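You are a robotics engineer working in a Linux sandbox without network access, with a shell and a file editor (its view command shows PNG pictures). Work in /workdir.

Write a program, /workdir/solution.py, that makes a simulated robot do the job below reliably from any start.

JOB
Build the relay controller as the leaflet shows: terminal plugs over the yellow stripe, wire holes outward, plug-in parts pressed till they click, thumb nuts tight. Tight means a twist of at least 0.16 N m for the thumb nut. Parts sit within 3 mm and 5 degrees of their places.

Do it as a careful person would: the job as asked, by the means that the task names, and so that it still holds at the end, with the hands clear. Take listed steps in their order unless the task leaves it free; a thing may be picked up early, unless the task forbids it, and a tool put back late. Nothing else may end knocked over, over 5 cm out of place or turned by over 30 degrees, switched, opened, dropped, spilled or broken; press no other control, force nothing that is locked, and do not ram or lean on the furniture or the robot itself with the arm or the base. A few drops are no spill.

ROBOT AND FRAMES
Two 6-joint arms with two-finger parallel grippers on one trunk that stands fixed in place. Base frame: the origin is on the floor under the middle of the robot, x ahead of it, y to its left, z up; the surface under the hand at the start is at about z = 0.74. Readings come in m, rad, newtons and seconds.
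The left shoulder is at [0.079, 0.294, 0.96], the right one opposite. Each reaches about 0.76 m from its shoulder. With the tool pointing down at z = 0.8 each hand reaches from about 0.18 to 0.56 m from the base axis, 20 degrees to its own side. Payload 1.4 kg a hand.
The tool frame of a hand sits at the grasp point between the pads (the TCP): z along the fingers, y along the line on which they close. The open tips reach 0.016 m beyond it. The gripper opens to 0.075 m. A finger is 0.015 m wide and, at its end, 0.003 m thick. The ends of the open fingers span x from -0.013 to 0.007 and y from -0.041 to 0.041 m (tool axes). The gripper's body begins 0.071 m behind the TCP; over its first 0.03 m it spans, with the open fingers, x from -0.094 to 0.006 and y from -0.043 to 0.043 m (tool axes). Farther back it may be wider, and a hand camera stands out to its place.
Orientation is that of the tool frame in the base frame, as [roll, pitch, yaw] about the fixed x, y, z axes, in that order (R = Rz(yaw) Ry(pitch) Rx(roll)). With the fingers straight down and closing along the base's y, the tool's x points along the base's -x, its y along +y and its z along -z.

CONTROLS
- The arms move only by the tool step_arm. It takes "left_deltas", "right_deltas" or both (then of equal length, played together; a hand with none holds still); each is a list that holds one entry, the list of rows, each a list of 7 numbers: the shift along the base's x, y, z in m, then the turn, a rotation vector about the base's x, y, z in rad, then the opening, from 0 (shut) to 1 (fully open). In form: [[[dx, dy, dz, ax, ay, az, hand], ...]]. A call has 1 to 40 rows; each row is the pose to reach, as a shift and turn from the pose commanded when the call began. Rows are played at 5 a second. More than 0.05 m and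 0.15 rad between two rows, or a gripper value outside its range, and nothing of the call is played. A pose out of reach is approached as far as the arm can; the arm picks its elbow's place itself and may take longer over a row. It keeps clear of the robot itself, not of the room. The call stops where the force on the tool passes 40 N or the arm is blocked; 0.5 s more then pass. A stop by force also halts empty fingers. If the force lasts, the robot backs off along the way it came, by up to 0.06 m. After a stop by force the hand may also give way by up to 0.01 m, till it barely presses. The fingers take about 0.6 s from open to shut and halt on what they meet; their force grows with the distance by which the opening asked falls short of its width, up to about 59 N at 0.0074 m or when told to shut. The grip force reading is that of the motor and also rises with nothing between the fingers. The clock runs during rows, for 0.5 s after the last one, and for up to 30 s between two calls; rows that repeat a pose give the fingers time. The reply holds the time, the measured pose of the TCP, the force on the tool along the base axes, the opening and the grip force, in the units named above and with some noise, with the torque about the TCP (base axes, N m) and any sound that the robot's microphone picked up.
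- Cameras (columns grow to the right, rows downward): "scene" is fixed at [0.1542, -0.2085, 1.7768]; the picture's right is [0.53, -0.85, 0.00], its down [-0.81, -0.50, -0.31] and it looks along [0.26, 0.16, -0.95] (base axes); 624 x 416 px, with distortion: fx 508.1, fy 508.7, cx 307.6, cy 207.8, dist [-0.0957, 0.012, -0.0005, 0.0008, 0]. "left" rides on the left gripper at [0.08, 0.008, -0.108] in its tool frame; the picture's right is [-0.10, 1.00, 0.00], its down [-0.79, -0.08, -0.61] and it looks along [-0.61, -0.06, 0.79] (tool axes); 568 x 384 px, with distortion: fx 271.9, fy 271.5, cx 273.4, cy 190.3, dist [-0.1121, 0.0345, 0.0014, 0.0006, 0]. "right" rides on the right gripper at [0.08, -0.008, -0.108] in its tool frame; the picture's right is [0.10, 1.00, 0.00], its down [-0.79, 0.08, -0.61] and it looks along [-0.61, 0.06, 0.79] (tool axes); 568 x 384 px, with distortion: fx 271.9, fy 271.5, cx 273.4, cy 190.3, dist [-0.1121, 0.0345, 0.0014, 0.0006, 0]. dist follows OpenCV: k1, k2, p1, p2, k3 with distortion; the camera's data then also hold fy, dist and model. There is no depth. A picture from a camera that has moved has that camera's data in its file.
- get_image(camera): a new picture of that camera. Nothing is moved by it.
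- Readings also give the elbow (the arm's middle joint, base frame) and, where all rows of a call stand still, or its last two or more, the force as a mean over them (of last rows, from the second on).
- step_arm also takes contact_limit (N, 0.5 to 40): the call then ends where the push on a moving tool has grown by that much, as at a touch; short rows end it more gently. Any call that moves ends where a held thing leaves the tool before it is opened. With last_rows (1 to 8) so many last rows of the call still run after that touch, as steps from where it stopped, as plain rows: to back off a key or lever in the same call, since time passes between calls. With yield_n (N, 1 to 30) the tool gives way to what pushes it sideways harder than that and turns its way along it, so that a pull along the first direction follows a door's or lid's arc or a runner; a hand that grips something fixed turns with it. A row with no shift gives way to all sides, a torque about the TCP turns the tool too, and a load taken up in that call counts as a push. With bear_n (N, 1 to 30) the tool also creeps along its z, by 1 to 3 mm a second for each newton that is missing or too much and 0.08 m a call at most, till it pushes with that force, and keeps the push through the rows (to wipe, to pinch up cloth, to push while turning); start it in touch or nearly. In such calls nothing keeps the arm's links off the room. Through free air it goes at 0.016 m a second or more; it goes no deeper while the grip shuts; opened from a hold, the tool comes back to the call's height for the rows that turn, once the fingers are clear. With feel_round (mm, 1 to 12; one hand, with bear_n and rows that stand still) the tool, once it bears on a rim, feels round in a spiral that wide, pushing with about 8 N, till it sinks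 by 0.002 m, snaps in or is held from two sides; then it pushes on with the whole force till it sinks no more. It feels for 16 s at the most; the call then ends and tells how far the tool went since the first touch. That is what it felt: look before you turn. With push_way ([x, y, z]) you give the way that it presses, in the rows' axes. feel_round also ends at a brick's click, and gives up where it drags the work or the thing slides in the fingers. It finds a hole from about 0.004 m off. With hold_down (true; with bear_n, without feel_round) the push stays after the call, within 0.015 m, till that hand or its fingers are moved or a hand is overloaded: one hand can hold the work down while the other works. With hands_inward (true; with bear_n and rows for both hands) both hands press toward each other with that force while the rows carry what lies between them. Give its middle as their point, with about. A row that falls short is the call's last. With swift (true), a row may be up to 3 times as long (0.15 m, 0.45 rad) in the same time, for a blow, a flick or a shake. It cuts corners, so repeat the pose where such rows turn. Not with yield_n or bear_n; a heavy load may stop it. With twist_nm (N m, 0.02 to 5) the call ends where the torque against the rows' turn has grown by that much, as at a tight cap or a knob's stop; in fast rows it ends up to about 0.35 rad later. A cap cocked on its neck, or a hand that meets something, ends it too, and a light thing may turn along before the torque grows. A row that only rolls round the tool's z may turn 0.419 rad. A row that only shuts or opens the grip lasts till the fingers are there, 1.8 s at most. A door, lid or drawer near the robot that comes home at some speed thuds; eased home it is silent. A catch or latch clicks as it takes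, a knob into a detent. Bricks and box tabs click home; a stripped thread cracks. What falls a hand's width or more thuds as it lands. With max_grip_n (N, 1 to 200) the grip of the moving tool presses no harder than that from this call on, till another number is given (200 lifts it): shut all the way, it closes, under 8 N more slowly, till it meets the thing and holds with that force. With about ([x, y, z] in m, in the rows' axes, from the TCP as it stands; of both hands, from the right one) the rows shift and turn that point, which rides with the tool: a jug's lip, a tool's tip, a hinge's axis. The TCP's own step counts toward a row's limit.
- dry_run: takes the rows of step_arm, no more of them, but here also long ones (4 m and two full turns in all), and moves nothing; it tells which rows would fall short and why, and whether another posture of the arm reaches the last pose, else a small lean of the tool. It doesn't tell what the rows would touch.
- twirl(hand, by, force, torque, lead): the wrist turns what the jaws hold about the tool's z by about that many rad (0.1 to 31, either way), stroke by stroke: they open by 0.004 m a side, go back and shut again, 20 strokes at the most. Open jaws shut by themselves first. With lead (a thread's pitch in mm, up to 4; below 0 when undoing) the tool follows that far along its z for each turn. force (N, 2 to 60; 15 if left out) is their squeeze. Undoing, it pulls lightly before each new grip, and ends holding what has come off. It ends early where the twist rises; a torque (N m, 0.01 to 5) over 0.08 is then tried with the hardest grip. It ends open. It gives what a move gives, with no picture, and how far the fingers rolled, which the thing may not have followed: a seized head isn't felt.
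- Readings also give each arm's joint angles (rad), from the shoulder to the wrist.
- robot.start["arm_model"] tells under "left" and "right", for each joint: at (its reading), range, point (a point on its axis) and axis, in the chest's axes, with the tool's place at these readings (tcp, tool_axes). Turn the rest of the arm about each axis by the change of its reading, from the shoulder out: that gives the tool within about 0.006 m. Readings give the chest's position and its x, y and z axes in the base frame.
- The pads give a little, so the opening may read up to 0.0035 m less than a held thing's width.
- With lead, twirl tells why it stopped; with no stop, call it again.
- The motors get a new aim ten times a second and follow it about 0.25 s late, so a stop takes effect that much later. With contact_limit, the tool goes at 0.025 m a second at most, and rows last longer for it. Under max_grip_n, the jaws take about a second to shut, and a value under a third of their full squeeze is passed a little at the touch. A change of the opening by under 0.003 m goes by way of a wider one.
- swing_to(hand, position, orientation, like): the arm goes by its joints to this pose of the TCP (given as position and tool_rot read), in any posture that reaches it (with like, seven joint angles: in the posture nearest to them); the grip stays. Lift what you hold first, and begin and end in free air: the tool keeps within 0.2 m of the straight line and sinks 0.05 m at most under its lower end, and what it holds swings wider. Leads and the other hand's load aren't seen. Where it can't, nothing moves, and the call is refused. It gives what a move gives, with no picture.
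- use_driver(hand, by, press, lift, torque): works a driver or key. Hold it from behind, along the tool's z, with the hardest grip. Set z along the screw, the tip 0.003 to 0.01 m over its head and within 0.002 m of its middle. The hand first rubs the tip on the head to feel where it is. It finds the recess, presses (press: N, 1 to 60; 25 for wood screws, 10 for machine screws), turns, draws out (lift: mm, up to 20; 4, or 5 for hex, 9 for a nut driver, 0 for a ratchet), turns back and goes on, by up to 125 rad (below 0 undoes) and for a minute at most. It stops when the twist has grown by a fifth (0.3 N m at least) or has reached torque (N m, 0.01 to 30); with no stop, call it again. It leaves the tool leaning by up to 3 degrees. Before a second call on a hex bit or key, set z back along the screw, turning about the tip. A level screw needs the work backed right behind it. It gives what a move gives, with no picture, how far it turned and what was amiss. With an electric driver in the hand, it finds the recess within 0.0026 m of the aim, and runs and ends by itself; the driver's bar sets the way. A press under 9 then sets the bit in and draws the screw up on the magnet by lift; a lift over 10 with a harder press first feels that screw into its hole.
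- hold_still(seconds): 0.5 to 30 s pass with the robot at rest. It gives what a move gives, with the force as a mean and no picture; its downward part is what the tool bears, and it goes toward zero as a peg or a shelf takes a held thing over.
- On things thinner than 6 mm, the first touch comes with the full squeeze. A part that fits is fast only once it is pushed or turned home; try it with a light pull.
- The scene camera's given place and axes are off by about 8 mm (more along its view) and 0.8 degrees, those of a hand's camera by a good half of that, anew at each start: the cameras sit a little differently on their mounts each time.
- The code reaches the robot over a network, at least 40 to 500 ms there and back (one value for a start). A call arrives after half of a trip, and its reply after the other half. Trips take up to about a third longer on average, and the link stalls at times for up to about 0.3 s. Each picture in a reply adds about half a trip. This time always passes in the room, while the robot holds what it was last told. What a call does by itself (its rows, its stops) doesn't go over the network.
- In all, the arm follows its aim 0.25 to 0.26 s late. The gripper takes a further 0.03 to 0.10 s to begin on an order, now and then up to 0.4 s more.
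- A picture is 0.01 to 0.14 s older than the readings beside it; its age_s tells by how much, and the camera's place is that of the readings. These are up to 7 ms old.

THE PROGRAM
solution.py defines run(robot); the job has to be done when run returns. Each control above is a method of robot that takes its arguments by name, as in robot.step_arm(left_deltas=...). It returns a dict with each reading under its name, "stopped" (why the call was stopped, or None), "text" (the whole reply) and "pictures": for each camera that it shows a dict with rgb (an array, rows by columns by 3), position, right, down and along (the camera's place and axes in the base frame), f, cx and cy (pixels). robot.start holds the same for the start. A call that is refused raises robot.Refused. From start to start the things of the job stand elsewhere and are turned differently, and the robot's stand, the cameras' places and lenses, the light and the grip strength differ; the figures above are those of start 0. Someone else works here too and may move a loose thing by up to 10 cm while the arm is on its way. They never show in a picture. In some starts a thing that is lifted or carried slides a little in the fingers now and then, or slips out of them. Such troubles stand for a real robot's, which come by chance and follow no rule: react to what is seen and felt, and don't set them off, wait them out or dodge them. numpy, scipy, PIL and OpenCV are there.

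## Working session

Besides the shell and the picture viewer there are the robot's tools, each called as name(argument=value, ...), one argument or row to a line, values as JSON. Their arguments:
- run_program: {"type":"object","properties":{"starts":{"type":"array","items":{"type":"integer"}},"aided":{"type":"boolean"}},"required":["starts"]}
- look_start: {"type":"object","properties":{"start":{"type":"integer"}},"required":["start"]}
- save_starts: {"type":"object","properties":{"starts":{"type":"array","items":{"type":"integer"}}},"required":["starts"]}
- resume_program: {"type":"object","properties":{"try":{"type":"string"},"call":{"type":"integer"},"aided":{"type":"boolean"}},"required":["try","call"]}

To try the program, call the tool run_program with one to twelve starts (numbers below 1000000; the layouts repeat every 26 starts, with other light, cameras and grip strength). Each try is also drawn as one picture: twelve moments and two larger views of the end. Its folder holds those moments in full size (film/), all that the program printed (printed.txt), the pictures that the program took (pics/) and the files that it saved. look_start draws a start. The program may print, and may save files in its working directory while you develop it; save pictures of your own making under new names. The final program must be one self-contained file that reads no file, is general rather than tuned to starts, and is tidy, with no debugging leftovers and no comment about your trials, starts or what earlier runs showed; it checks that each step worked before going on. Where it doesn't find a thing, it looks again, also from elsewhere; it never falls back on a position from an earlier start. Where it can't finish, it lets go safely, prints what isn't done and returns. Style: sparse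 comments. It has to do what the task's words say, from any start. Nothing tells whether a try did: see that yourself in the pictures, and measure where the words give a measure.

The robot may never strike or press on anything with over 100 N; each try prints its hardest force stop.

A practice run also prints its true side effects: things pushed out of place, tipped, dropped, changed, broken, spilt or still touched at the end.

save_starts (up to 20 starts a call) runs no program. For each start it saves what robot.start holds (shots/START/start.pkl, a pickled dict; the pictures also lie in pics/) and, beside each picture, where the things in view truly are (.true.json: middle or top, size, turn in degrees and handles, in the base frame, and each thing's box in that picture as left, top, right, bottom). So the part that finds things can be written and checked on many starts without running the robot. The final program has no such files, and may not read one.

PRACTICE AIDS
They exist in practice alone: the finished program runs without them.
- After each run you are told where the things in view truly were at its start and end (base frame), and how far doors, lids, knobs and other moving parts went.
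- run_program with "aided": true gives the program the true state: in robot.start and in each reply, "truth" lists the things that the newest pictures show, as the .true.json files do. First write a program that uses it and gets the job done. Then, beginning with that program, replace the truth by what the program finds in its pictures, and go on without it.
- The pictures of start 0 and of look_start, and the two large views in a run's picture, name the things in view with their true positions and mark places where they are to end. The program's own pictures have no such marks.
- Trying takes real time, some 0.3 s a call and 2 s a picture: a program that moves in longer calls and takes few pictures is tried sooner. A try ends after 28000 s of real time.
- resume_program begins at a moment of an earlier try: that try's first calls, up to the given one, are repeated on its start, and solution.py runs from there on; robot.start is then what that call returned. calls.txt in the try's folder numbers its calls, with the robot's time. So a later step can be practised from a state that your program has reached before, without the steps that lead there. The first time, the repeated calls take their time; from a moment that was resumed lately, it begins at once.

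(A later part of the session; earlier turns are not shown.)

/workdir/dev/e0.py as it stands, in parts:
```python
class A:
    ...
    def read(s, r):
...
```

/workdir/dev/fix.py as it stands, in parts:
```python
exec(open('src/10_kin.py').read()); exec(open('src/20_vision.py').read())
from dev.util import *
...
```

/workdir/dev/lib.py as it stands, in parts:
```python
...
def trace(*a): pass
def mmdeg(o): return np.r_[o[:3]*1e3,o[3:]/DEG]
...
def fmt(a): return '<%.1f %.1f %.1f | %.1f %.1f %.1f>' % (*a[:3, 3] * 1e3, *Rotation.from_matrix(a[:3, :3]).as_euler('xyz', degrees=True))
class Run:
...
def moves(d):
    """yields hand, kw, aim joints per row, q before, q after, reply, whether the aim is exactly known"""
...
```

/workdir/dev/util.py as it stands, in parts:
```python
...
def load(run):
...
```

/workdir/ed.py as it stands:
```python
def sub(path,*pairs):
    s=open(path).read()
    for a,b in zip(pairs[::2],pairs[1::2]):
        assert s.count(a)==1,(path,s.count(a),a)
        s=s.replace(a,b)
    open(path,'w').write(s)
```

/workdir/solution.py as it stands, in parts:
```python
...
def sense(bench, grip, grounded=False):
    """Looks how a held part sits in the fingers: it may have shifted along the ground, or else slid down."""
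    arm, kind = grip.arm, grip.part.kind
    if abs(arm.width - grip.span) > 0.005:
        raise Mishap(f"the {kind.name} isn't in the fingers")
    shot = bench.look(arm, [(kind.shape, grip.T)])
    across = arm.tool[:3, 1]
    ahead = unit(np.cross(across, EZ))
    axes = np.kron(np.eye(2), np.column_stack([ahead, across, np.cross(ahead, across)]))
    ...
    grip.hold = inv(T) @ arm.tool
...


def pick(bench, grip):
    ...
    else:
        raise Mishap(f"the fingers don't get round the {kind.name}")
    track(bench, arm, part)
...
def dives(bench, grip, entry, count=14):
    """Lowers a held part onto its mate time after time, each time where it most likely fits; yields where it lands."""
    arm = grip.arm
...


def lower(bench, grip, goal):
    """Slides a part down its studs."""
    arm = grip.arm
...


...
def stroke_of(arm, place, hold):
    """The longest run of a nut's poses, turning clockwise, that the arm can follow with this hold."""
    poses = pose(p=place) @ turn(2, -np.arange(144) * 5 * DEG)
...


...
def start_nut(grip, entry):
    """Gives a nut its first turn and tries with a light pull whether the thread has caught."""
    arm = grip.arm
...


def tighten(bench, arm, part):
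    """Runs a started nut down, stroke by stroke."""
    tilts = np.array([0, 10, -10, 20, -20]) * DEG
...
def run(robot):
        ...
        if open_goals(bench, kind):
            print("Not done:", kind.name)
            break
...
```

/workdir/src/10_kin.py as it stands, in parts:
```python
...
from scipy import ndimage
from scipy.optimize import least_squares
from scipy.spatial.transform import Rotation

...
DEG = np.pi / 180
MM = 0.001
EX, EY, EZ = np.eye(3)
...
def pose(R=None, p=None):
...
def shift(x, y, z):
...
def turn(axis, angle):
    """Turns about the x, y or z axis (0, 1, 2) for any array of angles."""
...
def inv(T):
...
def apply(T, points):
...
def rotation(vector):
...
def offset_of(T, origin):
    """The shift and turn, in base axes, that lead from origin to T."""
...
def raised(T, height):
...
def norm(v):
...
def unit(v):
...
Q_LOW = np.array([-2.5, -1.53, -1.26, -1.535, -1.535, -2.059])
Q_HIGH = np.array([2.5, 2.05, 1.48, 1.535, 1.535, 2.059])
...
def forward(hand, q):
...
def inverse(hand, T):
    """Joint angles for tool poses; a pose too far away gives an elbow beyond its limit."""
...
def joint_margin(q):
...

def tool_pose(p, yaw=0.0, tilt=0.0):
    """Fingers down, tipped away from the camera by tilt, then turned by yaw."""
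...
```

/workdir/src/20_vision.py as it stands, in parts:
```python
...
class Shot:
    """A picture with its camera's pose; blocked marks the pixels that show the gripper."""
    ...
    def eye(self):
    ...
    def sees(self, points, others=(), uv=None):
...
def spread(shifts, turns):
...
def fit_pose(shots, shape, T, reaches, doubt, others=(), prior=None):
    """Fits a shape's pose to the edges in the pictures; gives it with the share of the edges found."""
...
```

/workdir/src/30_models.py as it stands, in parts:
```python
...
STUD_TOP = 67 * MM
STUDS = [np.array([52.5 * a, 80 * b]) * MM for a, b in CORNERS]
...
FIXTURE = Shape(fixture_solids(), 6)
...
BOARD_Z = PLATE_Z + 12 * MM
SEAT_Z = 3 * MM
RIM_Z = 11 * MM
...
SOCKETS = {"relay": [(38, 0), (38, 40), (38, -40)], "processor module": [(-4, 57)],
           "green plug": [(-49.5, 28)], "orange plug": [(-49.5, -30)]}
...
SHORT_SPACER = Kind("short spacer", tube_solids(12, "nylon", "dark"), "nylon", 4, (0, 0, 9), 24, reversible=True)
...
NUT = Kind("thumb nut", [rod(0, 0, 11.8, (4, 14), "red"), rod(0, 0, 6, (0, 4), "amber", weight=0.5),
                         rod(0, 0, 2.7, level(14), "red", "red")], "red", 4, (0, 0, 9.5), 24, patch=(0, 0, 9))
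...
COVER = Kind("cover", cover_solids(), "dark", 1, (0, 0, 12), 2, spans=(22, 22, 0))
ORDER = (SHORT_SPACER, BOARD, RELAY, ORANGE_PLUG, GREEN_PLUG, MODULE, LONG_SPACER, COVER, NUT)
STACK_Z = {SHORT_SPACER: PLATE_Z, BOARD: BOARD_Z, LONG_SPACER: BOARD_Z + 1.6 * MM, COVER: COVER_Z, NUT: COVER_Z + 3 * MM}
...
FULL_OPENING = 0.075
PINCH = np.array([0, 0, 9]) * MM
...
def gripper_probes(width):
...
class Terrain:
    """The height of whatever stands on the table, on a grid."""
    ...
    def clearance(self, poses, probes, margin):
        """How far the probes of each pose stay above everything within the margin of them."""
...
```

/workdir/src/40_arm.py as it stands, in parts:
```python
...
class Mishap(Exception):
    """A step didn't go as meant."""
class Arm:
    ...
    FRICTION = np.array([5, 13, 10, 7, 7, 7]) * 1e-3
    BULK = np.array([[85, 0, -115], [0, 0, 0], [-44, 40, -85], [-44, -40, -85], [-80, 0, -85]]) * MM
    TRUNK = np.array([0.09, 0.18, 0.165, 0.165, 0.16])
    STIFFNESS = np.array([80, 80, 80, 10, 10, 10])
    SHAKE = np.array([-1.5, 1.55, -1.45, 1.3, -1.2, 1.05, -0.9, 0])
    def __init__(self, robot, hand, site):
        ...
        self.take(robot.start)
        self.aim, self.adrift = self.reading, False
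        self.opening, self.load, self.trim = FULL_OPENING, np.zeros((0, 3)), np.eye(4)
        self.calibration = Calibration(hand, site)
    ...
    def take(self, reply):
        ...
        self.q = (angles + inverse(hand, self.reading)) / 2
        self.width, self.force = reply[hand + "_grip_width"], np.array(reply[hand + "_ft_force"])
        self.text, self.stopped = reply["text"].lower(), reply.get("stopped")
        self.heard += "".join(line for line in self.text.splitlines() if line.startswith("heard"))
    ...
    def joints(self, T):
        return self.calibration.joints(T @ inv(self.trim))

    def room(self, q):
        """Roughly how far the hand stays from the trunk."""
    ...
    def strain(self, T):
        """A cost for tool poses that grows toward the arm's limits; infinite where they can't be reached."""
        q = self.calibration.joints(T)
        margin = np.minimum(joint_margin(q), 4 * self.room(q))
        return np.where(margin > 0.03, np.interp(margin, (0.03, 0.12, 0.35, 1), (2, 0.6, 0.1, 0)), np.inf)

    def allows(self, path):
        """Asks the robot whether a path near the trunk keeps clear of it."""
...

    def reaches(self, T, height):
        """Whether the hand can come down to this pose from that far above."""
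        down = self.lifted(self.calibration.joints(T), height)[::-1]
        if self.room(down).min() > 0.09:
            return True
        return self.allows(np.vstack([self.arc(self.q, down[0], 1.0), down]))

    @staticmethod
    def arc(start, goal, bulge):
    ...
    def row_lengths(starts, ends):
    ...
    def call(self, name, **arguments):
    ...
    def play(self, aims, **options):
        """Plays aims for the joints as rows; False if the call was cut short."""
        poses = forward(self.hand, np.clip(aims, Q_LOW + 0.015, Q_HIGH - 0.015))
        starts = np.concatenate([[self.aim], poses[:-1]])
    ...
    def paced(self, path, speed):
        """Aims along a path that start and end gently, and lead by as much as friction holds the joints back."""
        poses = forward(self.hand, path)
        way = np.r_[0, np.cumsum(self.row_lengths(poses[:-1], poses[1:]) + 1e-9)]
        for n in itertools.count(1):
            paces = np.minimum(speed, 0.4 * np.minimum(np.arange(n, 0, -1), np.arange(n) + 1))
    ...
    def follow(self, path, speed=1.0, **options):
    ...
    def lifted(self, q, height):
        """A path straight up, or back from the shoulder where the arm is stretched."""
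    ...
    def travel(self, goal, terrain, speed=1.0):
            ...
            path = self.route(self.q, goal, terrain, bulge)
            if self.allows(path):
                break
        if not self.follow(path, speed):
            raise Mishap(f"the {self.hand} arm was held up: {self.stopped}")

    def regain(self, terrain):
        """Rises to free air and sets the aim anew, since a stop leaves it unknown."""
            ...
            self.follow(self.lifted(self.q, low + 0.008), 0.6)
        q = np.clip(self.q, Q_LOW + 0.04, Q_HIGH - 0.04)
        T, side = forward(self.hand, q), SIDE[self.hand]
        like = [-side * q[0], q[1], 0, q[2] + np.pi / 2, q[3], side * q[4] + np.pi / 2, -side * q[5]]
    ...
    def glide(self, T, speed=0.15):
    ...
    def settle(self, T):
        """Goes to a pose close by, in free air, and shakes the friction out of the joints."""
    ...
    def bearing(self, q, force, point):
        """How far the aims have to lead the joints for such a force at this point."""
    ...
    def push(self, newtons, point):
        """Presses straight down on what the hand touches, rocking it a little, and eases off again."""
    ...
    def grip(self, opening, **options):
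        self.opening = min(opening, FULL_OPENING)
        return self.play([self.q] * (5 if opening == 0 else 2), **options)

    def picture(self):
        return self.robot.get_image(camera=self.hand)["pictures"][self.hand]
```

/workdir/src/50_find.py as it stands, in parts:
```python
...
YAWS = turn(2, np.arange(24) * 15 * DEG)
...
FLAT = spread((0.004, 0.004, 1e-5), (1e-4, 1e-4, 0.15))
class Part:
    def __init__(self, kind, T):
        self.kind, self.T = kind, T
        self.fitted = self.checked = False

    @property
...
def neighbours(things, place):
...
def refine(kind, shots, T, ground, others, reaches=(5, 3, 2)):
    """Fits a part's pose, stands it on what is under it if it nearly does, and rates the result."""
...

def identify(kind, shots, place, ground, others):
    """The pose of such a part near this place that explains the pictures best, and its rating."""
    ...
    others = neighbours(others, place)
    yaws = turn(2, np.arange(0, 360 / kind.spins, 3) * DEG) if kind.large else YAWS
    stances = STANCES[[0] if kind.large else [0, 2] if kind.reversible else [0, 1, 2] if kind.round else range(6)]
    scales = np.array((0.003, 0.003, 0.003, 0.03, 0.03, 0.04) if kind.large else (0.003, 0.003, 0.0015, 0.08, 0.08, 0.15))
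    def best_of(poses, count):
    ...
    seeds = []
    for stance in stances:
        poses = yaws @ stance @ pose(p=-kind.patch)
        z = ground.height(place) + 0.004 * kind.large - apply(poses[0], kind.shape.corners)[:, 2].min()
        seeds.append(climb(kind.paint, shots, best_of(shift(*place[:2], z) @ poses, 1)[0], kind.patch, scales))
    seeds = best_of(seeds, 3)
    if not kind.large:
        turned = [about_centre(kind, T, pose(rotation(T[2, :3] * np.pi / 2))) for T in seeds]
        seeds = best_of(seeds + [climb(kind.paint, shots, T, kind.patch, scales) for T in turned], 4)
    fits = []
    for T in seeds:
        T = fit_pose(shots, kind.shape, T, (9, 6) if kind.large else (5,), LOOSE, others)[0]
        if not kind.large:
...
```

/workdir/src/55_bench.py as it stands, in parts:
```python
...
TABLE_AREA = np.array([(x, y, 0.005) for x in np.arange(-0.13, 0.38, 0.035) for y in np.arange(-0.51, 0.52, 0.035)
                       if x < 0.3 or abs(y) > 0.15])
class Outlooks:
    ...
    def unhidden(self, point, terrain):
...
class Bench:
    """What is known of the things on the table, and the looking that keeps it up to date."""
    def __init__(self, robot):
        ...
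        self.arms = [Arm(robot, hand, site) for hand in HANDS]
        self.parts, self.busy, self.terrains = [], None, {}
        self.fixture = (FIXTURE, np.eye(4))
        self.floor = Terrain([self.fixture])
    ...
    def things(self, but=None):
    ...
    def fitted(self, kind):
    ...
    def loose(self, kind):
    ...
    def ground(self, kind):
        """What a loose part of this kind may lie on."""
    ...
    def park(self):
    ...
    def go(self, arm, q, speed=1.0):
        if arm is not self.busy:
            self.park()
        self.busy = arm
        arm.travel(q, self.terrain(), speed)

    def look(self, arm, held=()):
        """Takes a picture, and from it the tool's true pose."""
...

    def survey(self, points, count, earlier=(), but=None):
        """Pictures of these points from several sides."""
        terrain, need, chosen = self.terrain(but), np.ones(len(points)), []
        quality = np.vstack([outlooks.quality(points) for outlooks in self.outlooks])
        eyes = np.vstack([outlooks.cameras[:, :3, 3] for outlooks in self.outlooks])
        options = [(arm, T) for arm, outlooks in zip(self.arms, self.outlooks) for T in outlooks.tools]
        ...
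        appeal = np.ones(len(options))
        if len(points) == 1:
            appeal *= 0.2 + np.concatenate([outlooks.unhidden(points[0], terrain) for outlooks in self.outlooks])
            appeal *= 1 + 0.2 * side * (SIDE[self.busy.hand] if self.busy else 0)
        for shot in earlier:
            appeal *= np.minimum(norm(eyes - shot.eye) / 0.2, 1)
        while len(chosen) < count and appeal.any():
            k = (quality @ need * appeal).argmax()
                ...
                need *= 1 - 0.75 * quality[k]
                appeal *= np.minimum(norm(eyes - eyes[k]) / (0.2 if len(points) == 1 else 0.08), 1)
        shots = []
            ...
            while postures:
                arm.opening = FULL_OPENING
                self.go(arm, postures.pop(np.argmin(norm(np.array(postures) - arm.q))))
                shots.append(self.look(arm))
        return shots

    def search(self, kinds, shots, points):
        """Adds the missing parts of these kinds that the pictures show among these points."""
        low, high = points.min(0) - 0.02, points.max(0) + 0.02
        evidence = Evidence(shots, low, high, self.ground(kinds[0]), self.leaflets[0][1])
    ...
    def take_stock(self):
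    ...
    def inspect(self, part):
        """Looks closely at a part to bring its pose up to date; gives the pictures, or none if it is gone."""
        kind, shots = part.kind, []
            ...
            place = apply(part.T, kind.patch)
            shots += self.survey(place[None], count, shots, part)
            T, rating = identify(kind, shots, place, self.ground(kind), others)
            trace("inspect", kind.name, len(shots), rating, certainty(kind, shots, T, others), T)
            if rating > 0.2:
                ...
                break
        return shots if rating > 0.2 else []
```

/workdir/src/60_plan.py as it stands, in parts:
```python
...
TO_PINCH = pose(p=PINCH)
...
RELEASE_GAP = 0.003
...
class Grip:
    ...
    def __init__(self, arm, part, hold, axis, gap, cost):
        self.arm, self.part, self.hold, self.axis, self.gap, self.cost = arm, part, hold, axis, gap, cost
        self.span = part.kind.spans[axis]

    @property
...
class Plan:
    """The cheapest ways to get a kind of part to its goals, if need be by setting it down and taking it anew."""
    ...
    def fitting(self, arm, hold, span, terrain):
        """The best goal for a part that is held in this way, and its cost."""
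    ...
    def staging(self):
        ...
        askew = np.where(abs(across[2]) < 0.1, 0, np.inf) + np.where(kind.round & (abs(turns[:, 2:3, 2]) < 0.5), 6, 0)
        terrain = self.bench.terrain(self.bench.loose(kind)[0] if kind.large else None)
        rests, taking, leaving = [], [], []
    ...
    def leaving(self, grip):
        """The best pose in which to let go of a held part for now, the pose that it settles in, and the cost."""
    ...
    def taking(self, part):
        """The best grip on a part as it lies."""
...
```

```bash
cd /workdir; cat > t23.py <<'E'
exec(open('dev/lib.py').read())
import json
rows=[]
for s in range(26):
    seen={}
    for f in glob.glob(f'shots/{s}/pics/*.true.json'):
        j=json.load(open(f)); j=j if isinstance(j,list) else j.get('things',j)
        for t in j:
            c=t.get('centre') or t.get('top'); seen[(t['name'],round(c[0],2),round(c[1],2))]=c
    for (n,_,_),c in seen.items(): rows.append((s,n,*c))
parts=[r for r in rows if any(k in r[1] for k in ('spacer','relay','plug','module','nut'))]
print(len(parts), sorted({r[1] for r in rows}))
print([ (r[0],r[1][:9],round(r[2],3),round(r[3],2)) for r in sorted(parts,key=lambda r:r[2]) if abs(r[3])<.22][:14])
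reach=lambda r:min(np.hypot(r[2]-.06,r[3]-y) for y in (.3,-.3))
print([ (r[0],r[1][:9],round(r[2],2),round(r[3],2),round(reach(r),3)) for r in sorted(parts,key=lambda r:-reach(r))][:14])
E
python t23.py | sed 's/np.float64//g'; cat > t24.py <<'E'
exec(open('dev/lib.py').read())
K=np.array([80,80,80,10,10,10])
for d in ['012_start11','012_start21']:
    tags={int(l.split()[0]):l.split()[3] for l in open(f'runs/{d}/trace.txt') if l.split()[3] in('final','stroke')}
    out=[]
    for i,h,kw,A,q0,q1,r,ok in moves('runs/'+d):
        if i in tags and ok:
            J=offset_of(forward(h,q1+1e-6*np.eye(6)),forward(h,q1)).T/1e-6
            w=np.linalg.solve(J.T,K*(A[-1]-q1)); out.append('%s%.0f/%.0f'%(tags[i][0],-w[5]*100,r[h+'_moment'][2]*100))
    print(' '.join(out))
E
python t24.py
```

```text
364 ['clear cover', 'green terminal plug', 'long spacer', 'main board', 'orange terminal plug', 'plug-in relay', 'processor module', 'short spacer', 'thumb nut']
[(23, 'plug-in r', 0.231, -0.11), (7, 'short spa', 0.232, -0.17), (22, 'short spa', 0.232, -0.07), (9, 'processor', 0.234, -0.11), (17, 'processor', 0.234, -0.12), (0, 'long spac', 0.238, -0.05), (6, 'short spa', 0.239, -0.17), (15, 'green ter', 0.239, 0.04), (22, 'short spa', 0.239, -0.13), (22, 'long spac', 0.24, -0.01), (23, 'short spa', 0.24, -0.01), (0, 'long spac', 0.243, -0.2), (14, 'short spa', 0.269, -0.08), (12, 'plug-in r', 0.275, 0.02)]
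[(19, 'long spac', 0.74, -0.3, (0.685)), (15, 'orange te', 0.7, 0.12, (0.664)), (10, 'short spa', 0.72, -0.31, (0.658)), (8, 'short spa', 0.71, -0.24, (0.656)), (16, 'green ter', 0.65, 0.01, (0.654)), (18, 'plug-in r', 0.7, 0.2, (0.645)), (8, 'long spac', 0.7, -0.35, (0.643)), (16, 'short spa', 0.69, -0.41, (0.642)), (9, 'long spac', 0.7, -0.36, (0.642)), (16, 'plug-in r', 0.64, -0.03, (0.641)), (10, 'plug-in r', 0.63, 0.01, (0.637)), (25, 'orange te', 0.63, 0.02, (0.637)), (5, 'green ter', 0.63, -0.02, (0.635)), (25, 'plug-in r', 0.69, 0.25, (0.634))]
s43/9 s33/6 s38/7 s33/3 s45/9 s28/8 s43/3 s40/3 s29/13 s40/14 s45/15 s54/19 f16/8 f29/20 f42/27 f48/30 f53/29 f58/30 f53/38 f60/37 f78/43 f84/56 s52/8 s41/8 s49/7 s35/5 s44/6 s58/7 s58/9 s73/7 s78/17 s57/15 f24/10 f38/21 f54/22 f43/25 s36/8 s42/8 s58/9 s42/11 s47/8 s50/9 s57/11 s43/9 s33/11 s46/4 s30/12 s30/7 s24/7 s30/8 s29/6 s22/10 s28/4 s27/2 s31/15 s27/15 s38/17 s46/18
s69/8 s49/7 s39/4 s60/5 s49/6 s62/5 s49/8 s74/9 s34/12 s28/27 s63/21 s82/17 s78/19 s39/21 s78/17 s49/21 s61/22 s63/21 s62/15 s60/16 s58/16 s66/16 s58/14 s36/12 s41/16 s62/16 s35/17 s50/8 s28/6 s46/9 s44/8 s35/6 s35/6 s32/8 s37/10 s31/6 s70/7 s47/22 s47/10 s55/11 s41/8 s42/9 s34/7 s41/13 s52/10 s29/8 s29/7 s58/14 s59/8 f15/7 f32/28 f43/32 f54/34 f64/40 f72/37 f74/39 f59/23 f74/37 f95/55 s56/11 s77/7 s140/10 s62/7 s53/5 s60/10 s116/8 s78/5 s61/11 s83/6 s44/4 s106/10 s83/5 s69/5 s35/13 s75/6
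```

```bash
cd /workdir; mkdir -p bak; cp -r src bak/src_012; python - <<'E'
from ed import sub
sub('src/10_kin.py','from scipy.optimize import least_squares\n','',
'''def tool_pose(p, yaw''','''def feasible(q):
    """The nearest angles within the limits; an overstretched arm keeps its direction."""
    short = np.maximum(Q_LOW[2] + 0.015 - q[..., 2:3], 0)
    return np.clip(q + short * [0, -0.49, 1, -0.51, 0, 0], Q_LOW + 0.015, Q_HIGH - 0.015)


def tool_pose(p, yaw''')
sub('src/30_models.py','SEAT_Z = 3 * MM','SEAT_Z = 4.6 * MM')
sub('src/40_arm.py',
'''    BULK = np.array([[85, 0, -115], [0, 0, 0], [-44, 40, -85], [-44, -40, -85], [-80, 0, -85]]) * MM
    TRUNK = np.array([0.09, 0.18, 0.165, 0.165, 0.16])
''','''    BULK = np.array([[85, 0, -115], [0, 0, 0], [-44, 40, -85], [-44, -40, -85], [-80, 0, -85], [-44, 0, -240]]) * MM
    TRUNK = np.array([0.12, 0.18, 0.165, 0.165, 0.16, 0.19])
''',
'''        self.aim, self.adrift = self.reading, False
        self.opening''','''        self.aim, self.adrift, self.setbacks = self.reading, False, []
        self.opening''',
'''        self.width, self.force = reply[hand + "_grip_width"], np.array(reply[hand + "_ft_force"])
''','''        self.width, self.twist = reply[hand + "_grip_width"], reply[hand + "_moment"][2]
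''',
'''        """A cost for tool poses that grows toward the arm's limits; infinite where they can't be reached."""
        q = self.calibration.joints(T)
        margin = np.minimum(joint_margin(q), 4 * self.room(q))
        return np.where(margin > 0.03, np.interp(margin, (0.03, 0.12, 0.35, 1), (2, 0.6, 0.1, 0)), np.inf)
''','''        """A cost for tool poses that grows toward the arm's limits and near poses that failed; infinite beyond reach."""
        q = self.calibration.joints(T)
        margin = np.minimum(joint_margin(q), np.minimum(4 * self.room(q), 0.5 * (q[..., 2] - Q_LOW[2])))
        cost = np.interp(margin, (0.03, 0.12, 0.35, 1), (2, 0.6, 0.1, 0), np.inf)
        for failed in self.setbacks:
            cost = cost + 2 * np.exp(-((T - failed) ** 2 / (0.2, 0.2, 0.2, 0.03 ** 2)).sum((-1, -2)))
        return cost
''',
'''    def reaches(self, T, height):
        """Whether the hand can come down to this pose from that far above."""
        down = self.lifted(self.calibration.joints(T), height)[::-1]
        if self.room(down).min() > 0.09:
            return True
        return self.allows(np.vstack([self.arc(self.q, down[0], 1.0), down]))

''','',
'''forward(self.hand, np.clip(aims, Q_LOW + 0.015, Q_HIGH - 0.015))''','''forward(self.hand, feasible(np.array(aims)))''',
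'''        way = np.r_[0, np.cumsum(self.row_lengths(poses[:-1], poses[1:]) + 1e-9)]
''','''        steps = np.maximum(self.row_lengths(poses[:-1], poses[1:]), abs(np.diff(path[:, 2])) / 0.16)
        way = np.r_[0, np.cumsum(steps + 1e-9)]
''',
'''        return self.calibration.joints(T @ inv(self.trim))
''','''        return feasible(self.calibration.joints(T @ inv(self.trim)))

    def above(self, T, height):
        return self.lifted(feasible(self.calibration.joints(T)), height)[-1]
''',
'''            if self.allows(path):
                break
        if not self.follow''','''            if self.allows(path):
                break
        else:
            if self.room(goal) < self.room(self.q):
                raise Mishap(f"the trunk is in the {self.hand} arm's way")
        if not self.follow''',
'''        q = np.clip(self.q, Q_LOW + 0.04, Q_HIGH - 0.04)
''','''        if self.room(self.q) < 0.02:
            self.glide(shift(0.012, 0, 0) @ self.tool)
        q = np.clip(self.q, Q_LOW + 0.04, Q_HIGH - 0.04)
''',
'''(5 if opening == 0 else 2)''','''(4 if opening == 0 else 2)''',
'''        return self.robot.get_image(camera=self.hand)["pictures"][self.hand]
''','''        """A picture taken once the arm has come to rest."""
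        for _ in range(5):
            picture, before = self.robot.get_image(camera=self.hand)["pictures"][self.hand], self.reading
            self.reading = Shot(picture).T @ inv(self.camera.nominal)
            self.q = inverse(self.hand, self.reading)
            if norm(self.reading[:3, 3] - before[:3, 3]) < 0.0025:
                break
        return picture
''')
E
grep -n "arm.force\|\.force" src/*.py; cat dev/fix.py | head -50; cat t10.py
```

```text
exec(open('src/10_kin.py').read()); exec(open('src/20_vision.py').read())
from dev.util import *
def rd(r,h): return pose(Rotation.from_euler('xyz', r[h+'_tool_rot']).as_matrix(), r[h+'_position'])
def jq(r,h):
    a=np.array(r[h+'_joint angles']);S=SIDE[h]
    return np.array([-S*a[0],a[1],a[3]-np.pi/2,a[4],S*(a[5]-np.pi/2),-S*a[6]])
G=dict(mx0=-95,mx1=200,my=385,px=75,py=105,pz=3,sx0=-74,sx1=-65,sy=60,ly=97,lx=25,lw=2.5,ll=7,stx=52.5,sty=80,stz=66,sr=2.5,
 bx=82,by=113,bix=76,biy=106,blx=50,bly=75,bz=6,rx0=-70,rx1=40,rw=4,rz=8,r1=190,r2=290,r3=-200,r4=-300,kx0=184,kx1=197,ky=55)
def fixture(g):
    g=type('g',(),g); z=(g.pz,g.pz)
    S=[box((g.mx0,g.mx1),g.my,(-8,0),'mat','pale',0.3),box(g.px,g.py,(0,g.pz),'pale','mat',0.5),box((g.sx0,g.sx1),g.sy,z,'amber'),box((g.kx0,g.kx1),g.ky,(0,0),'amber')]
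    for a,b in itertools.product((-1,1),(-1,1)):
        S+=[box((a*g.lx-g.ll,a*g.lx+g.ll),(b*g.ly-g.lw,b*g.ly+g.lw),z,'dark','pale'),rod(a*g.stx,b*g.sty,g.sr,(g.pz,g.stz),'any',weight=0.3),
            box((a*g.bix,a*g.bx),(b*g.bly,b*g.by),(0,g.bz),'dark'),box((a*g.blx,a*g.bx),(b*g.biy,b*g.by),(0,g.bz),'dark')]
    for y in (g.r1,g.r2,g.r3,g.r4): S.append(box((g.rx0,g.rx1),(y-g.rw,y+g.rw),(0,g.rz),'dark','mat'))
    return S
def draw(shot,items,sc=2,crop=None):
    im=cv2.resize(np.clip(shot.raw*shot.gain*255,0,255).astype(np.uint8)[:,:,::-1],None,fx=sc,fy=sc,interpolation=cv2.INTER_CUBIC)
    for shape,T in items:
        m=Matches(shot,shape,T,2); uv=shot.project(apply(T,m.points)); e=m.misses(T)
        for p,w,ee in zip(uv,m.weight,e): cv2.circle(im,tuple(np.int32(((p+.5)*sc-.5)*16)),16,(0,255,0) if w>0 and abs(ee)<1 else (255,0,255),-1,cv2.LINE_AA,4)
    return im
def shots(run):
    L=load(run); out=[]; cmd={}
    for n,kw,r in L:
        if n=='note':
            if kw=='cmd': cmd[r[0]]=r[1]
        elif 'left_position' in r: last=r
        elif n=='get_image' and kw['camera']!='scene':
            h=kw['camera']; s=Shot(dict(r['pictures'][h],rgb=rgb(run,r))); s.hand=h; s.tool=rd(last,h); s.jq=jq(last,h); s.given=s.T; s.width=last[h+'_grip_width']; s.file=r['file']; s.cmd=cmd.get(h); s.reply=last
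            s.balance(); out.append(s)
    for h in HANDS:
        op=[s for s in out if s.hand==h and s.width>0.07]
        if not op: continue
        v=np.percentile([(s.raw*s.gain).max(-1) for s in op[:40]],80,axis=0)<0.45
        v=cv2.dilate(v.astype(np.uint8),np.ones((9,9)))>0
        for s in out:
            if s.hand==h:
                s.blocked=v.copy()
                if s.width<0.07: s.blocked[145:,170:400]=True
    return out
def bundle(fn,g,fixed,views,reaches,spacing=4,prior=0.3,others=()):
    """views: [shot,T] with T (shape pose) refined per view"""
    g=dict(g); free=[k for k in g if k not in fixed]
    for reach in reaches:
        sol=fn(g); sh=Shape(sol,spacing)
        D=[]
        for k in free:
            s2=fn(dict(g,**{k:g[k]+1e-3})); D.append([(np.array([s['middle'] for s in s2])-sh.middle)*1e3,(np.array([s['half'] for s in s2])-sh.half)*1e3])
        D=np.array(D); H=np.eye(len(free))*prior; b=np.zeros(len(free)); keep=[]; tot=[0,0,0]
exec(open('dev/lib.py').read())
import pickle,time,sys
def mock(d):
    D=pickle.load(open(d+'/bench.pkl','rb')); b=Bench.__new__(Bench); b.parts=[Part(KINDS[n],T) for n,T in D['parts']]; b.terrains={}; b.fixture=(FIXTURE,np.eye(4)); b.floor=Terrain([b.fixture]); b.fixed=Terrain([(LEAFLET,D['leaflet'])],b.floor); b.arms=[]
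    for h,site,x in D['cal']:
        a=Arm.__new__(Arm); a.hand=h; a.calibration=Calibration(h,site); a.calibration.x=x; b.arms.append(a)
    return b
def goals(kind):
    if kind.name in SOCKETS: return [shift(x*MM,y*MM,BOARD_Z+SEAT_Z) for x,y in SOCKETS[kind.name]]
    z={SHORT_SPACER:PLATE_Z,BOARD:BOARD_Z,LONG_SPACER:BOARD_Z+.0016,COVER:COVER_Z,NUT:COVER_Z+.003}[kind]
    return [shift(0,0,z)] if kind.large else [shift(*s,z) for s in STUDS]
tl=lambda T:np.arccos(-T[2,2].clip(-1,1))/DEG*np.sign(-T[2,0]+1e-9)
for d in sorted(glob.glob(f'runs/{sys.argv[1]}')):
    b=mock(d); t0=time.time(); out=d[-7:]+' %d: '%len(b.parts)
    for kind in (SHORT_SPACER,BOARD,RELAY,ORANGE_PLUG,GREEN_PLUG,MODULE,LONG_SPACER,COVER,NUT):
        Gs=goals(kind)
        for it in range(12):
            if not b.loose(kind): break
            plan=Plan(b,kind,Gs); g=min((plan.taking(p) for p in b.loose(kind)),key=lambda g:g.cost); p=g.part
            if not np.isfinite(g.cost): out+=f'\n   NOGRIP {kind.name} {fmt(p.T)}\n'; b.parts.remove(p); continue
            b.parts.remove(p); goal,c=plan.fitting(g.arm,g.hold,g.span,b.terrain()); s='%s%s%.0f(%d>'%(kind.name[0].upper(),g.arm.hand[0],g.cost,tl(p.T@g.hold))
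            T,rest,c2=plan.leaving(g) if c>REGRIP_COST else (0,0,np.inf)
            if goal is not None and c<=c2: p.T=goal; p.fitted=True; Gs=[G for G in Gs if norm(G[:2,3]-goal[:2,3])>.01]; s+='%d) '%tl(goal@g.hold)
            elif T is None: out+='NOLEAVE '; continue
            else: p.T=tidied(kind,rest); s+='%d@%d,%d) '%(tl(T@g.hold),*rest[:2,3]*1e3)
            if g.cost>2.5: out+=s
            b.parts.append(p)
    print(out,'%.1fs'%(time.time()-t0))
```

```bash
cd /workdir; python - <<'E'
from ed import sub
sub('src/50_find.py',
'''        self.kind, self.T = kind, T
        self.fitted = self.checked = False
''','''        self.kind, self.T, self.fitted = kind, T, False
''',
'def identify(kind, shots, place, ground, others):','def identify(kind, shots, place, ground, others, hints=()):',
'''    yaws = turn(2, np.arange(0, 360 / kind.spins, 3) * DEG) if kind.large else YAWS
''','''    sectors = np.array_split(turn(2, np.arange(-21, 360 / kind.spins - 21, 3) * DEG), 4) if kind.large else [YAWS]
''',
'''    for stance in stances:
''','''    for stance, yaws in itertools.product(stances, sectors):
''',
'''    seeds = best_of(seeds, 3)
    if not kind.large:
''','''    if not kind.large:
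        seeds = best_of(seeds, 3)
''',
'''    for T in seeds:
        T = fit_pose''','''    for T in [*seeds, *hints]:
        T = fit_pose''')
sub('src/55_bench.py',
'''        self.parts, self.busy, self.terrains = [], None, {}
''','''        self.parts, self.terrains, self.turned = [], {}, np.zeros(len(STUDS))
        self.busy = self.grip = self.lost = None
''',
'''        if arm is not self.busy:
            self.park()
        self.busy = arm
''','''        if arm is not self.busy:
            self.park()
            arm.adrift = True
        self.busy = arm
''',
'''    def survey(self, points, count, earlier=(), but=None):
        """Pictures of these points from several sides."""
        terrain, need, chosen = self.terrain(but), np.ones(len(points)), []
        quality = np.vstack([outlooks.quality(points) for outlooks in self.outlooks])
''','''    def survey(self, points, count, earlier=(), part=None):
        """Pictures of these points from several sides; of all at once if they belong to one part."""
        quality = np.vstack([outlooks.quality(points) for outlooks in self.outlooks])
''',
'''        if len(points) == 1:
            appeal *= 0.2 + np.concatenate([outlooks.unhidden(points[0], terrain) for outlooks in self.outlooks])
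''','''        if part:
            quality = quality.mean(1, keepdims=True) ** 2
            appeal *= 0.1 + np.concatenate([outlooks.unhidden(points[0], self.terrain(part)) for outlooks in self.outlooks])
''',
'''            appeal *= 1 + 0.2 * side''','''            appeal *= 1 + 0.3 * side''',
'''        while len(chosen) < count''','''        need, chosen = np.ones(quality.shape[1]), []
        while len(chosen) < count''',
'''(0.2 if len(points) == 1 else 0.08)''','''(0.2 if part else 0.08)''',
'''                arm.opening = FULL_OPENING
                self.go(arm, postures.pop(np.argmin(norm(np.array(postures) - arm.q))))
                shots.append(self.look(arm))
''','''                arm.opening, q = FULL_OPENING, postures.pop(np.argmin(norm(np.array(postures) - arm.q)))
                try:
                    self.go(arm, q)
                    shots.append(self.look(arm))
                except Mishap as mishap:
                    trace('SKIPPED', mishap)
                    continue
''',
'''    def search(self, kinds, shots, points):
        """Adds the missing parts of these kinds that the pictures show among these points."""
''','''    def search(self, kinds, shots, points, hints=()):
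        """Adds the missing parts of these kinds that the pictures show among these points or near these poses."""
''',
'''            fits = []
            for place in evidence''','''            fits = [refine(kind, shots, T, ground, neighbours(known, T[:3, 3])) for T in hints]
            fits = [(T, rating) for T, rating in fits if rating > 0.3]
            for place in evidence''',
'''            shots += self.survey(place[None], count, shots, part)
            T, rating = identify(kind, shots, place, self.ground(kind), others)
''','''            corners = apply(part.T, kind.shape.corners[:8 * kind.large:2])
            shots += self.survey(np.vstack([place, corners]), count, shots, part)
            T, rating = identify(kind, shots, place, self.ground(kind), others, [part.T])
''',
'''        """Looks closely at a part to bring its pose up to date; gives the pictures, or none if it is gone."""''','''        """Looks closely at a part to bring its pose up to date; False if it is gone."""''',
'''        return shots if rating > 0.2 else []''','''        return rating > 0.2''')
E
cat > src/70_job.py <<'E'


# ---------------------------------------------------------------- handling parts

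SQUEEZE = 45
HARDEST = 200
STEP = 5 * DEG
# A nut runs freely for this angle at least. The twist that is read includes the wrist's friction.
FREE_RUN = 1750 * DEG
TIGHT = 0.42


def spot(bench, arm, part, doubt=FLAT):
    """Brings a part's pose up to date from where the hand is; False if it should show and doesn't."""
    kind, shot = part.kind, bench.look(arm)
    others = neighbours([bench.fixture, *bench.things(part)], part.centre)
    T, share = fit_pose([shot], kind.shape, part.T, (6, 3, 2) if shot.share > 0.35 else (12, 6, 3, 2), doubt, others)
    rating = share * max(kind.paint.rating([shot], T, others), 0.45 * (kind is SHORT_SPACER))
    trace('track', shot.share, share, rating, mmdeg(offset_of(T, part.T)))
    if rating > 0.15:
        part.T = T
    return rating > 0.15 or shot.sees(apply(part.T, kind.paint.points), others).mean() < 0.4


def sense(bench, grip, grounded=False):
    """Looks how a held part sits in the fingers: it may have shifted along the ground, or else slid down."""
    arm, kind = grip.arm, grip.part.kind
    if not grip.holding:
        raise Mishap(f"the {kind.name} isn't in the fingers")
    shot = bench.look(arm, [(kind.shape, grip.T)])
    across = arm.tool[:3, 1]
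    ahead = unit(np.cross(across, EZ))
    axes = np.kron(np.eye(2), np.column_stack([ahead, across, np.cross(ahead, across)]))
    doubt = spread((0.002, 0.001, 0.0001) if grounded else (0.0001, 0.0005, 0.002), (0.004, 0.03, 0.01))
    T, share = fit_pose([shot], kind.shape, grip.T, (6, 3, 2), axes @ doubt @ axes.T)
    trace('sense', shot.share, share, kind.paint.rating([shot], T), mmdeg(offset_of(inv(arm.tool) @ T, inv(grip.hold))), T)
    grip.hold = inv(T) @ arm.tool
    arm.load = apply(inv(grip.hold), np.vstack([kind.paint.points, kind.shape.corners]))


def straddle(bench, grip):
    """Brings the open fingers down round a part."""
    arm, part, kind = grip.arm, grip.part, grip.part.kind
    tool = part.T @ grip.hold
    depth = apply(part.T, kind.paint.points)[:, 2].max() - apply(tool, gripper_probes(grip.span))[:, 2].min()
    tried_before = any(norm(T[:3, 3] - tool[:3, 3]) < 0.02 for other in bench.arms for T in other.setbacks)
    arm.opening = grip.span + 2 * grip.gap
    bench.go(arm, arm.above(tool, depth + 0.018))
    if not spot(bench, arm, part) and not tried_before:
        raise Mishap(f"the {kind.name} isn't where it was")
    drift = np.zeros(3)
    for _ in range(3):
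        tool = part.T @ grip.hold
        down = arm.lifted(arm.joints(pose(p=-drift) @ tool), depth + 0.01)[::-1]
        arm.follow(np.vstack([arm.q, down]), 0.15)
        miss = apply(arm.tool, PINCH) - apply(tool, PINCH)
        trace('down', miss @ tool[:3, :3] * 1e3)
        if miss[2] < 0.005 and norm(miss) < 0.007:
            break
        drift += np.clip(0.7 * miss * (1, 1, 0), -0.004, 0.004)
        arm.follow(arm.lifted(arm.q, 0.015), 0.3)
        spot(bench, arm, part)
    else:
        raise Mishap(f"the fingers don't get round the {kind.name}")
    spot(bench, arm, part)
    for _ in range(3):
        tool = part.T @ grip.hold
        miss = (apply(arm.tool, PINCH) - apply(tool, PINCH)) @ tool[:3, :3]
        trace('miss', miss * 1e3)
        if (abs(miss) < (0.002, 0.003, 0.002)).all():
            break
        arm.glide(tool, 0.04)


def pick(bench, grip):
    arm, part, kind = grip.arm, grip.part, grip.part.kind
    straddle(bench, grip)
    arm.grip(0, max_grip_n=HARDEST if kind.large else SQUEEZE)
    trace('gripped', arm.width * 1e3, grip.span * 1e3)
    seat = inv(arm.tool) @ part.T
    across = unit(EY - seat[:3, 2] * seat[1, 2]) if kind.round and grip.axis < 2 else seat[:3, grip.axis]
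    pinch = apply(seat, kind.pinch if grip.axis < 2 else kind.shape.centre)
    squaring = pose(rotation(np.cross(across * np.sign(across[1]), EY)), pinch * (1, 0, 1)) @ pose(p=-pinch)
    grip.hold, bench.grip = inv(squaring @ seat), grip
    bench.parts.remove(part)
    sense(bench, grip, grounded=True)


def hand_back(bench, T):
    """Notes that the held part now rests in this pose."""
    grip, bench.grip = bench.grip, None
    grip.arm.load, grip.part.T = np.zeros((0, 3)), T
    bench.parts.append(grip.part)


def release(bench, grip, T):
    hand_back(bench, T)
    grip.arm.grip(grip.span + 2 * RELEASE_GAP)
    grip.arm.follow(grip.arm.lifted(grip.arm.q, 0.02), 0.2)


def set_down(bench, grip, T, rest):
    arm = grip.arm
    bench.go(arm, arm.above(T @ grip.hold, 0.022))
    sense(bench, grip)
    arm.glide(raised(T, -0.003) @ grip.hold, 0.1)
    trace('set', mmdeg(offset_of(grip.T, T)))
    release(bench, grip, rest)


def put_by(bench, grip):
    """Lowers a held part onto whatever is under it."""
    drop = bench.terrain().clearance(grip.T, grip.part.kind.paint.points, 0)
    grip.arm.glide(raised(grip.arm.tool, -max(drop, 0)))
    release(bench, grip, grip.T)


def dives(bench, grip, entry, count=14):
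    """Lowers a held part onto its mate time after time, each time where it most likely fits; yields where it lands."""
    arm = grip.arm
    landed = grip.T[:3, 3] - entry[:3, 3]
    if norm(landed[:2]) < 0.003 and landed[2] < 0.001:
        yield landed
    bench.go(arm, arm.above(entry @ grip.hold, 0.018))
    sense(bench, grip)
    spots = np.mgrid[-14:15, -14:15, :1][..., 0].transpose(1, 2, 0) * 0.5 * MM
    belief, drift = (1 + (norm(spots) / 0.002) ** 2) ** -2, np.zeros(3)
    for attempt in range(count):
        best = spots.reshape(-1, 3)[ndimage.gaussian_filter(belief, 2).argmax()]
        target = pose(p=best - drift) @ entry
        if attempt:
            arm.follow(arm.lifted(arm.q, max(entry[2, 3] - grip.T[2, 3], 0) + 0.006), 0.2)
        if arm.adrift:
            arm.regain(bench.terrain())
        arm.settle(raised(target, 0.007) @ grip.hold)
        if attempt % 3 == 0 or not grip.holding:
            sense(bench, grip)
        trace('over', mmdeg(offset_of(grip.T, target)))
        arm.follow(np.vstack([arm.q, arm.joints(np.array([raised(target, z) @ grip.hold for z in (0.004, -0.009)]))]), 0.06)
        landed = grip.T[:3, 3] - entry[:3, 3]
        trace('dive', attempt, best[:2] * 1e3, drift[:2] * 1e3, landed * 1e3)
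        if not grip.holding:
            raise Mishap(f"the {grip.part.kind.name} has slipped out")
        yield landed
        landed = landed * (1, 1, 0)
        belief *= 1 - 0.85 * np.exp(-(norm(spots - landed) / 0.0017) ** 4)
        drift += np.clip(landed - best, -0.004, 0.004) / min(attempt + 1.5, 3)


def lower(bench, grip, goal):
    """Slides a part down its studs."""
    arm = grip.arm
    arm.glide(raised(goal, -0.004) @ grip.hold)
    for newtons in (5, 8, 12):
        trace('lowered', mmdeg(offset_of(grip.T, goal)))
        if grip.T[2, 3] - goal[2, 3] < 0.0015 or not grip.holding:
            break
        arm.push(newtons, grip.T[:3, 3])
        arm.settle(raised(goal, -0.004) @ grip.hold)
    sense(bench, grip)
    return norm(grip.T[:3, 3] - goal[:3, 3]) < 0.004


def press(bench, grip, goal):
    """Presses a part into its socket, harder each time, till it clicks or is seen to be home."""
    for newtons in (10, 17, 24, 30):
        grip.arm.push(newtons, grip.T[:3, 3])
        trace('press', newtons, mmdeg(offset_of(grip.T, goal)), grip.arm.heard)
        if "snap" in grip.arm.heard or "click" in grip.arm.heard:
            return True
        sense(bench, grip)
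    return norm(grip.T[:3, 3] - goal[:3, 3]) < 0.0025


def stroke_of(arm, place, hold):
    """The longest run of a nut's poses, turning clockwise, that the arm can follow with this hold."""
    poses = pose(p=place) @ turn(2, -np.arange(0, 4 * np.pi, STEP))
    runs, count = ndimage.label(arm.strain(poses @ hold) < 1.7)
    return poses[runs == 1 + np.bincount(runs)[1:].argmax()] if count else poses[:0]


def screw(bench, arm, tools, speed, newtons):
    """Turns the nut in the fingers along these poses, bit by bit once it may seat; True if it gets tight."""
    place = apply(tools[0], PINCH)
    stud = norm(STUDS - place[:2]).argmin()
    while len(tools):
        count = int(max((FREE_RUN - bench.turned[stud]) / STEP, np.interp(arm.twist, (0.15, TIGHT), (9, 2))))
        aims = arm.paced(np.vstack([arm.q, arm.joints(tools[:count])]), speed)
        bench.turned[stud] += len(tools[:count]) * STEP
        tools = tools[count:]
        if not arm.play(aims + [arm.bearing(q, -newtons * EZ, place) for q in aims], swift=True):
            arm.setbacks.append(arm.tool)
            raise Mishap(f"the turn was cut short: {arm.stopped}")
        trace('screw', count * 5, int(bench.turned[stud] / DEG), arm.width * 1e3, arm.twist, (inverse(arm.hand, arm.aim) - arm.q)[5], arm.heard)
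        if arm.twist > TIGHT:
            arm.call("hold_still", seconds=0.5)
            if arm.twist > 0.85 * TIGHT:
                return True
    return False


def start_nut(bench, grip, entry):
    """Gives a nut its first turn and tries with a light pull whether the thread has caught."""
    arm = grip.arm
    tools = stroke_of(arm, np.r_[entry[:2, 3], grip.T[2, 3]], grip.hold) @ grip.hold
    if len(tools):
        screw(bench, arm, tools[norm(offset_of(tools, arm.tool)[:, 3:]).argmin():], 1.0, 3)
    before = grip.T
    arm.glide(raised(arm.tool, 0.013), 0.1)
    sense(bench, grip)
    trace('started', before, grip.T, arm.heard)
    return grip.T[2, 3] - before[2, 3] < 0.005 and norm(grip.T[:2, 3] - entry[:2, 3]) < 0.004


def tighten(bench, arm, part):
    """Runs a started nut down, stroke by stroke."""
    tilts = np.array([0, 10, -10, 20, -20]) * DEG
    holds = tool_pose(0.0115 * EZ, 0, tilts) @ inv(TO_PINCH)
    hold = max(holds, key=lambda hold: len(stroke_of(arm, part.T[:3, 3], hold)) - 30 * abs(hold[2, 0]))
    length = len(stroke_of(arm, part.T[:3, 3], hold))
    for stroke in range(int(2 * FREE_RUN / (length * STEP)) if length > 5 else 0):
        tools = stroke_of(arm, part.T[:3, 3], hold) @ hold
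        arm.grip(0.044)
        back = tools[norm(offset_of(tools, arm.tool)[:, 3:]).argmin()::-1]
        arm.follow(np.vstack([arm.q, arm.joints(raised(back, 0.001))]), 2.2, swift=True)
        if stroke % 2 == 0 and not spot(bench, arm, part, spread((1e-5, 1e-5, 0.003), 1e-4)):
            break
        trace('back', length * 5, mmdeg(offset_of(arm.tool, tools[0])), part.T[2, 3] * 1e3)
        arm.grip(0, max_grip_n=HARDEST)
        if arm.adrift or abs(arm.width - NUT.spans[0]) > 0.005:
            break
        if screw(bench, arm, raised(tools, arm.tool[2, 3] - tools[0, 2, 3]), 2.0, 1):
            arm.grip(0.044)
            if part.T[2, 3] < STACK_Z[NUT] + 0.004:
                return
    raise Mishap("the thumb nut doesn't run down")


def fit(bench, grip, goal):
    """Brings a held part home; False if it is still in the fingers."""
    arm, part, kind = grip.arm, grip.part, grip.part.kind
    plugs_in = kind.name in SOCKETS
    entry = raised(goal, RIM_Z - SEAT_Z if plugs_in else STUD_TOP - goal[2, 3])
    if kind is NUT:
        entry = [*stroke_of(arm, entry[:3, 3], grip.hold), entry][0]
    arm.heard = ""
    for landed in dives(bench, grip, entry):
        if kind is NUT:
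            if (landed[2] < -0.0007 or norm(landed[:2]) < 0.0013) and start_nut(bench, grip, entry):
                hand_back(bench, pose(p=np.r_[goal[:2, 3], np.clip(grip.T[2, 3], goal[2, 3], STUD_TOP - 0.002)]))
                tighten(bench, arm, part)
                break
        elif landed[2] < -0.003 and (press if plugs_in else lower)(bench, grip, goal):
            release(bench, grip, goal)
            trace('confirm', kind.name, spot(bench, arm, part, spread(0.002, 0.02)))
            break
    else:
        return False
    part.T, part.fitted = goal, True
    return True


# ---------------------------------------------------------------- the job

def open_goals(bench, kind):
    if kind.name in SOCKETS:
        goals = [shift(x * MM, y * MM, BOARD_Z + SEAT_Z) for x, y in SOCKETS[kind.name]]
    else:
        goals = [shift(x, y, STACK_Z[kind]) for x, y in ([(0, 0)] if kind.large else STUDS)]
    return [T for T in goals if all(norm(T[:2, 3] - part.T[:2, 3]) > 0.01 for part in bench.fitted(kind))]


def seek(bench, kind):
    """Looks for missing parts round the place where one was lost, or else over the whole table."""
    place, bench.lost = bench.lost, None
    points = TABLE_AREA if place is None else TABLE_AREA[np.argsort(norm((TABLE_AREA - place)[:, :2]))[:45]]
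    shots = bench.survey(points, 16 if place is None else 4)
    bench.search([kind], shots, points, [raised(goal, 0.003) for goal in open_goals(bench, kind)])
    trace('sought', kind.name, place, *[part.T for part in bench.loose(kind)])


def fetch(bench, kind):
    plan = Plan(bench, kind, open_goals(bench, kind))
    part = min(bench.loose(kind), key=lambda part: plan.taking(part).cost)
    if not bench.inspect(part):
        bench.parts.remove(part)
        bench.lost = part.centre
        return
    grip = plan.taking(part)
    if grip.hold is None:
        raise Mishap(f"the fingers can't get at the {kind.name}")
    tool = part.T @ grip.hold
    trace('====', kind.name, grip.arm.hand, grip.cost, grip.gap, part.T, tool)
    try:
        pick(bench, grip)
    except Mishap:
        grip.arm.setbacks.append(tool)
        raise


def deliver(bench, grip):
    kind = grip.part.kind
    plan = Plan(bench, kind, open_goals(bench, kind))
    goal, cost = plan.fitting(grip.arm, grip.hold, grip.span, bench.terrain())
    T, rest, detour = plan.leaving(grip)
    trace('goal', goal, cost, T, detour)
    if goal is not None and cost <= detour and grip.tries < 2:
        grip.tries += 1
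        if fit(bench, grip, goal):
            return
    grip.tries += 2
    if T is None or grip.tries > 6:
        put_by(bench, grip)
    else:
        set_down(bench, grip, T, rest)


def recover(bench):
    """Notes a part that has left the fingers, and frees empty fingers."""
    grip, arm = bench.grip, bench.busy
    if grip and not grip.holding:
        bench.grip, bench.lost, arm.load = None, grip.T[:3, 3], np.zeros((0, 3))
    if arm and not bench.grip and arm.opening == 0:
        arm.grip(arm.width + 0.012)


def advance(bench, kind):
    """Takes the next step with the parts of this kind."""
    try:
        recover(bench)
        if bench.grip:
            deliver(bench, bench.grip)
        elif bench.lost is not None or not bench.loose(kind):
            seek(bench, kind)
        else:
            fetch(bench, kind)
    except Mishap as mishap:
        trace('MISHAP', mishap)


def run(robot):
    bench = Bench(robot)
    bench.take_stock()
    trace('stock', len(bench.parts))
    for kind in ORDER:
        for _ in range(8 * kind.count + 20):
            if open_goals(bench, kind):
                advance(bench, kind)
        if open_goals(bench, kind):
            print("Not done:", kind.name)
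            break
    bench.survey(np.array([[0, 0, 0.05]]), 2)
    bench.park()
E
python - <<'E'
from ed import sub
sub('src/60_plan.py','''        self.span = part.kind.spans[axis]
''','''        self.span, self.tries = part.kind.spans[axis], 0

    @property
    def holding(self):
        return abs(self.arm.width - self.span) < 0.005 and "left the tool" not in self.arm.text
''',
'self.bench.terrain(self.bench.loose(kind)[0] if kind.large else None)','self.bench.terrain(*self.bench.loose(kind)[:kind.large])')
E
cat > t21.py <<'E'
exec(open('dev/lib.py').read())
import time
R=Run('012_start0'); S=[R.shot(k) for k in (423,425)]
t=time.time(); T,r=identify(COVER,S,np.array([-.015,-.245,.018]),Terrain([(FIXTURE,np.eye(4))]),[(FIXTURE,np.eye(4))]); print(fmt(T),r,time.time()-t)
E
python t21.py; sed -i 's/a.calibration.x=x;/a.calibration.x=x; a.setbacks=[];/' t10.py; python t10.py '007*' | cut -c1-330
```

```text
<-14.6 -244.9 9.0 | 0.1 0.1 -0.0> 0.6680934921321104 0.3926537036895752
_start1 20: Ol14(24>25@-22,-141) Or8(40>-45@-22,-327) Gl9(-39>44@-22,248) Tr8(35>35@-22,-248) Tl9(45>-39@113,120)  8.7s
_start8 20: Sr9(40>39) Rr4(40>39) Rl12(24>25@-22,263) Rl6(-40>50) Ol13(5>4@-11,149) Or8(45>-40@-22,-327) Gl4(0>0@-22,248) Pl6(18>29@-22,152) Ll3(29>30) Lr4(39>39) Ll11(44>-52)  10.4s
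```

```bash
cd /workdir; cat src/*.py dev/log.py > solution.py; python -c "import ast;ast.parse(open('solution.py').read())"; python -m pyflakes solution.py 2>/dev/null | head; grep -n "def holding" -A3 src/60_plan.py; grep -n "def spot\|def tighten\|def advance" src/70_job.py
```

```text
68:    def holding(self):
69-        return abs(self.arm.width - self.span) < 0.005 and "left the tool" not in self.arm.text
70-
71-    @property
13:def spot(bench, arm, part, doubt=FLAT):
215:def tighten(bench, arm, part):
327:def advance(bench, kind):
```

```bash
cd /workdir; python - <<'E'
from ed import sub
sub('src/60_plan.py','"left the tool" not in self.arm.text','"left the tool" not in str(self.arm.stopped)')
E
cat src/*.py dev/log.py > solution.py
cat > sm.py <<'E'
import sys,glob,re,collections
for d in sorted(glob.glob(f'/workdir/runs/{sys.argv[1]}_*'),key=lambda d:int(d.split('start')[1])):
    L=open(d+'/trace.txt').read().splitlines(); W=[l.split() for l in L]
    c=collections.Counter(re.sub(r'[\d.]+','N',' '.join(w[3:]))[:75] for w in W if len(w)>3 and w[3] in('MISHAP','SKIPPED','CUT'))
    c=collections.Counter({re.sub(r'CUT None.*','CUT short',k).replace('MISHAP the ','').replace('stopped in row N ',''):v for k,v in c.items()})
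    n=lambda t:sum(len(w)>3 and w[3]==t for w in W)
    print(d.split('/')[-1],'t=%s'%[w[1] for w in W if len(w)>3 and w[0].isdigit()][-1],'stock',[w[4] for w in W if len(w)>4 and w[3]=='stock'],'picks',n('===='),'dives',n('dive'),'sought',n('sought'),'|',' '.join(open(d+'/printed.txt').read().split())[-150:])
    if c: print('     ',dict(c))
E
```

```text
(no output)
```

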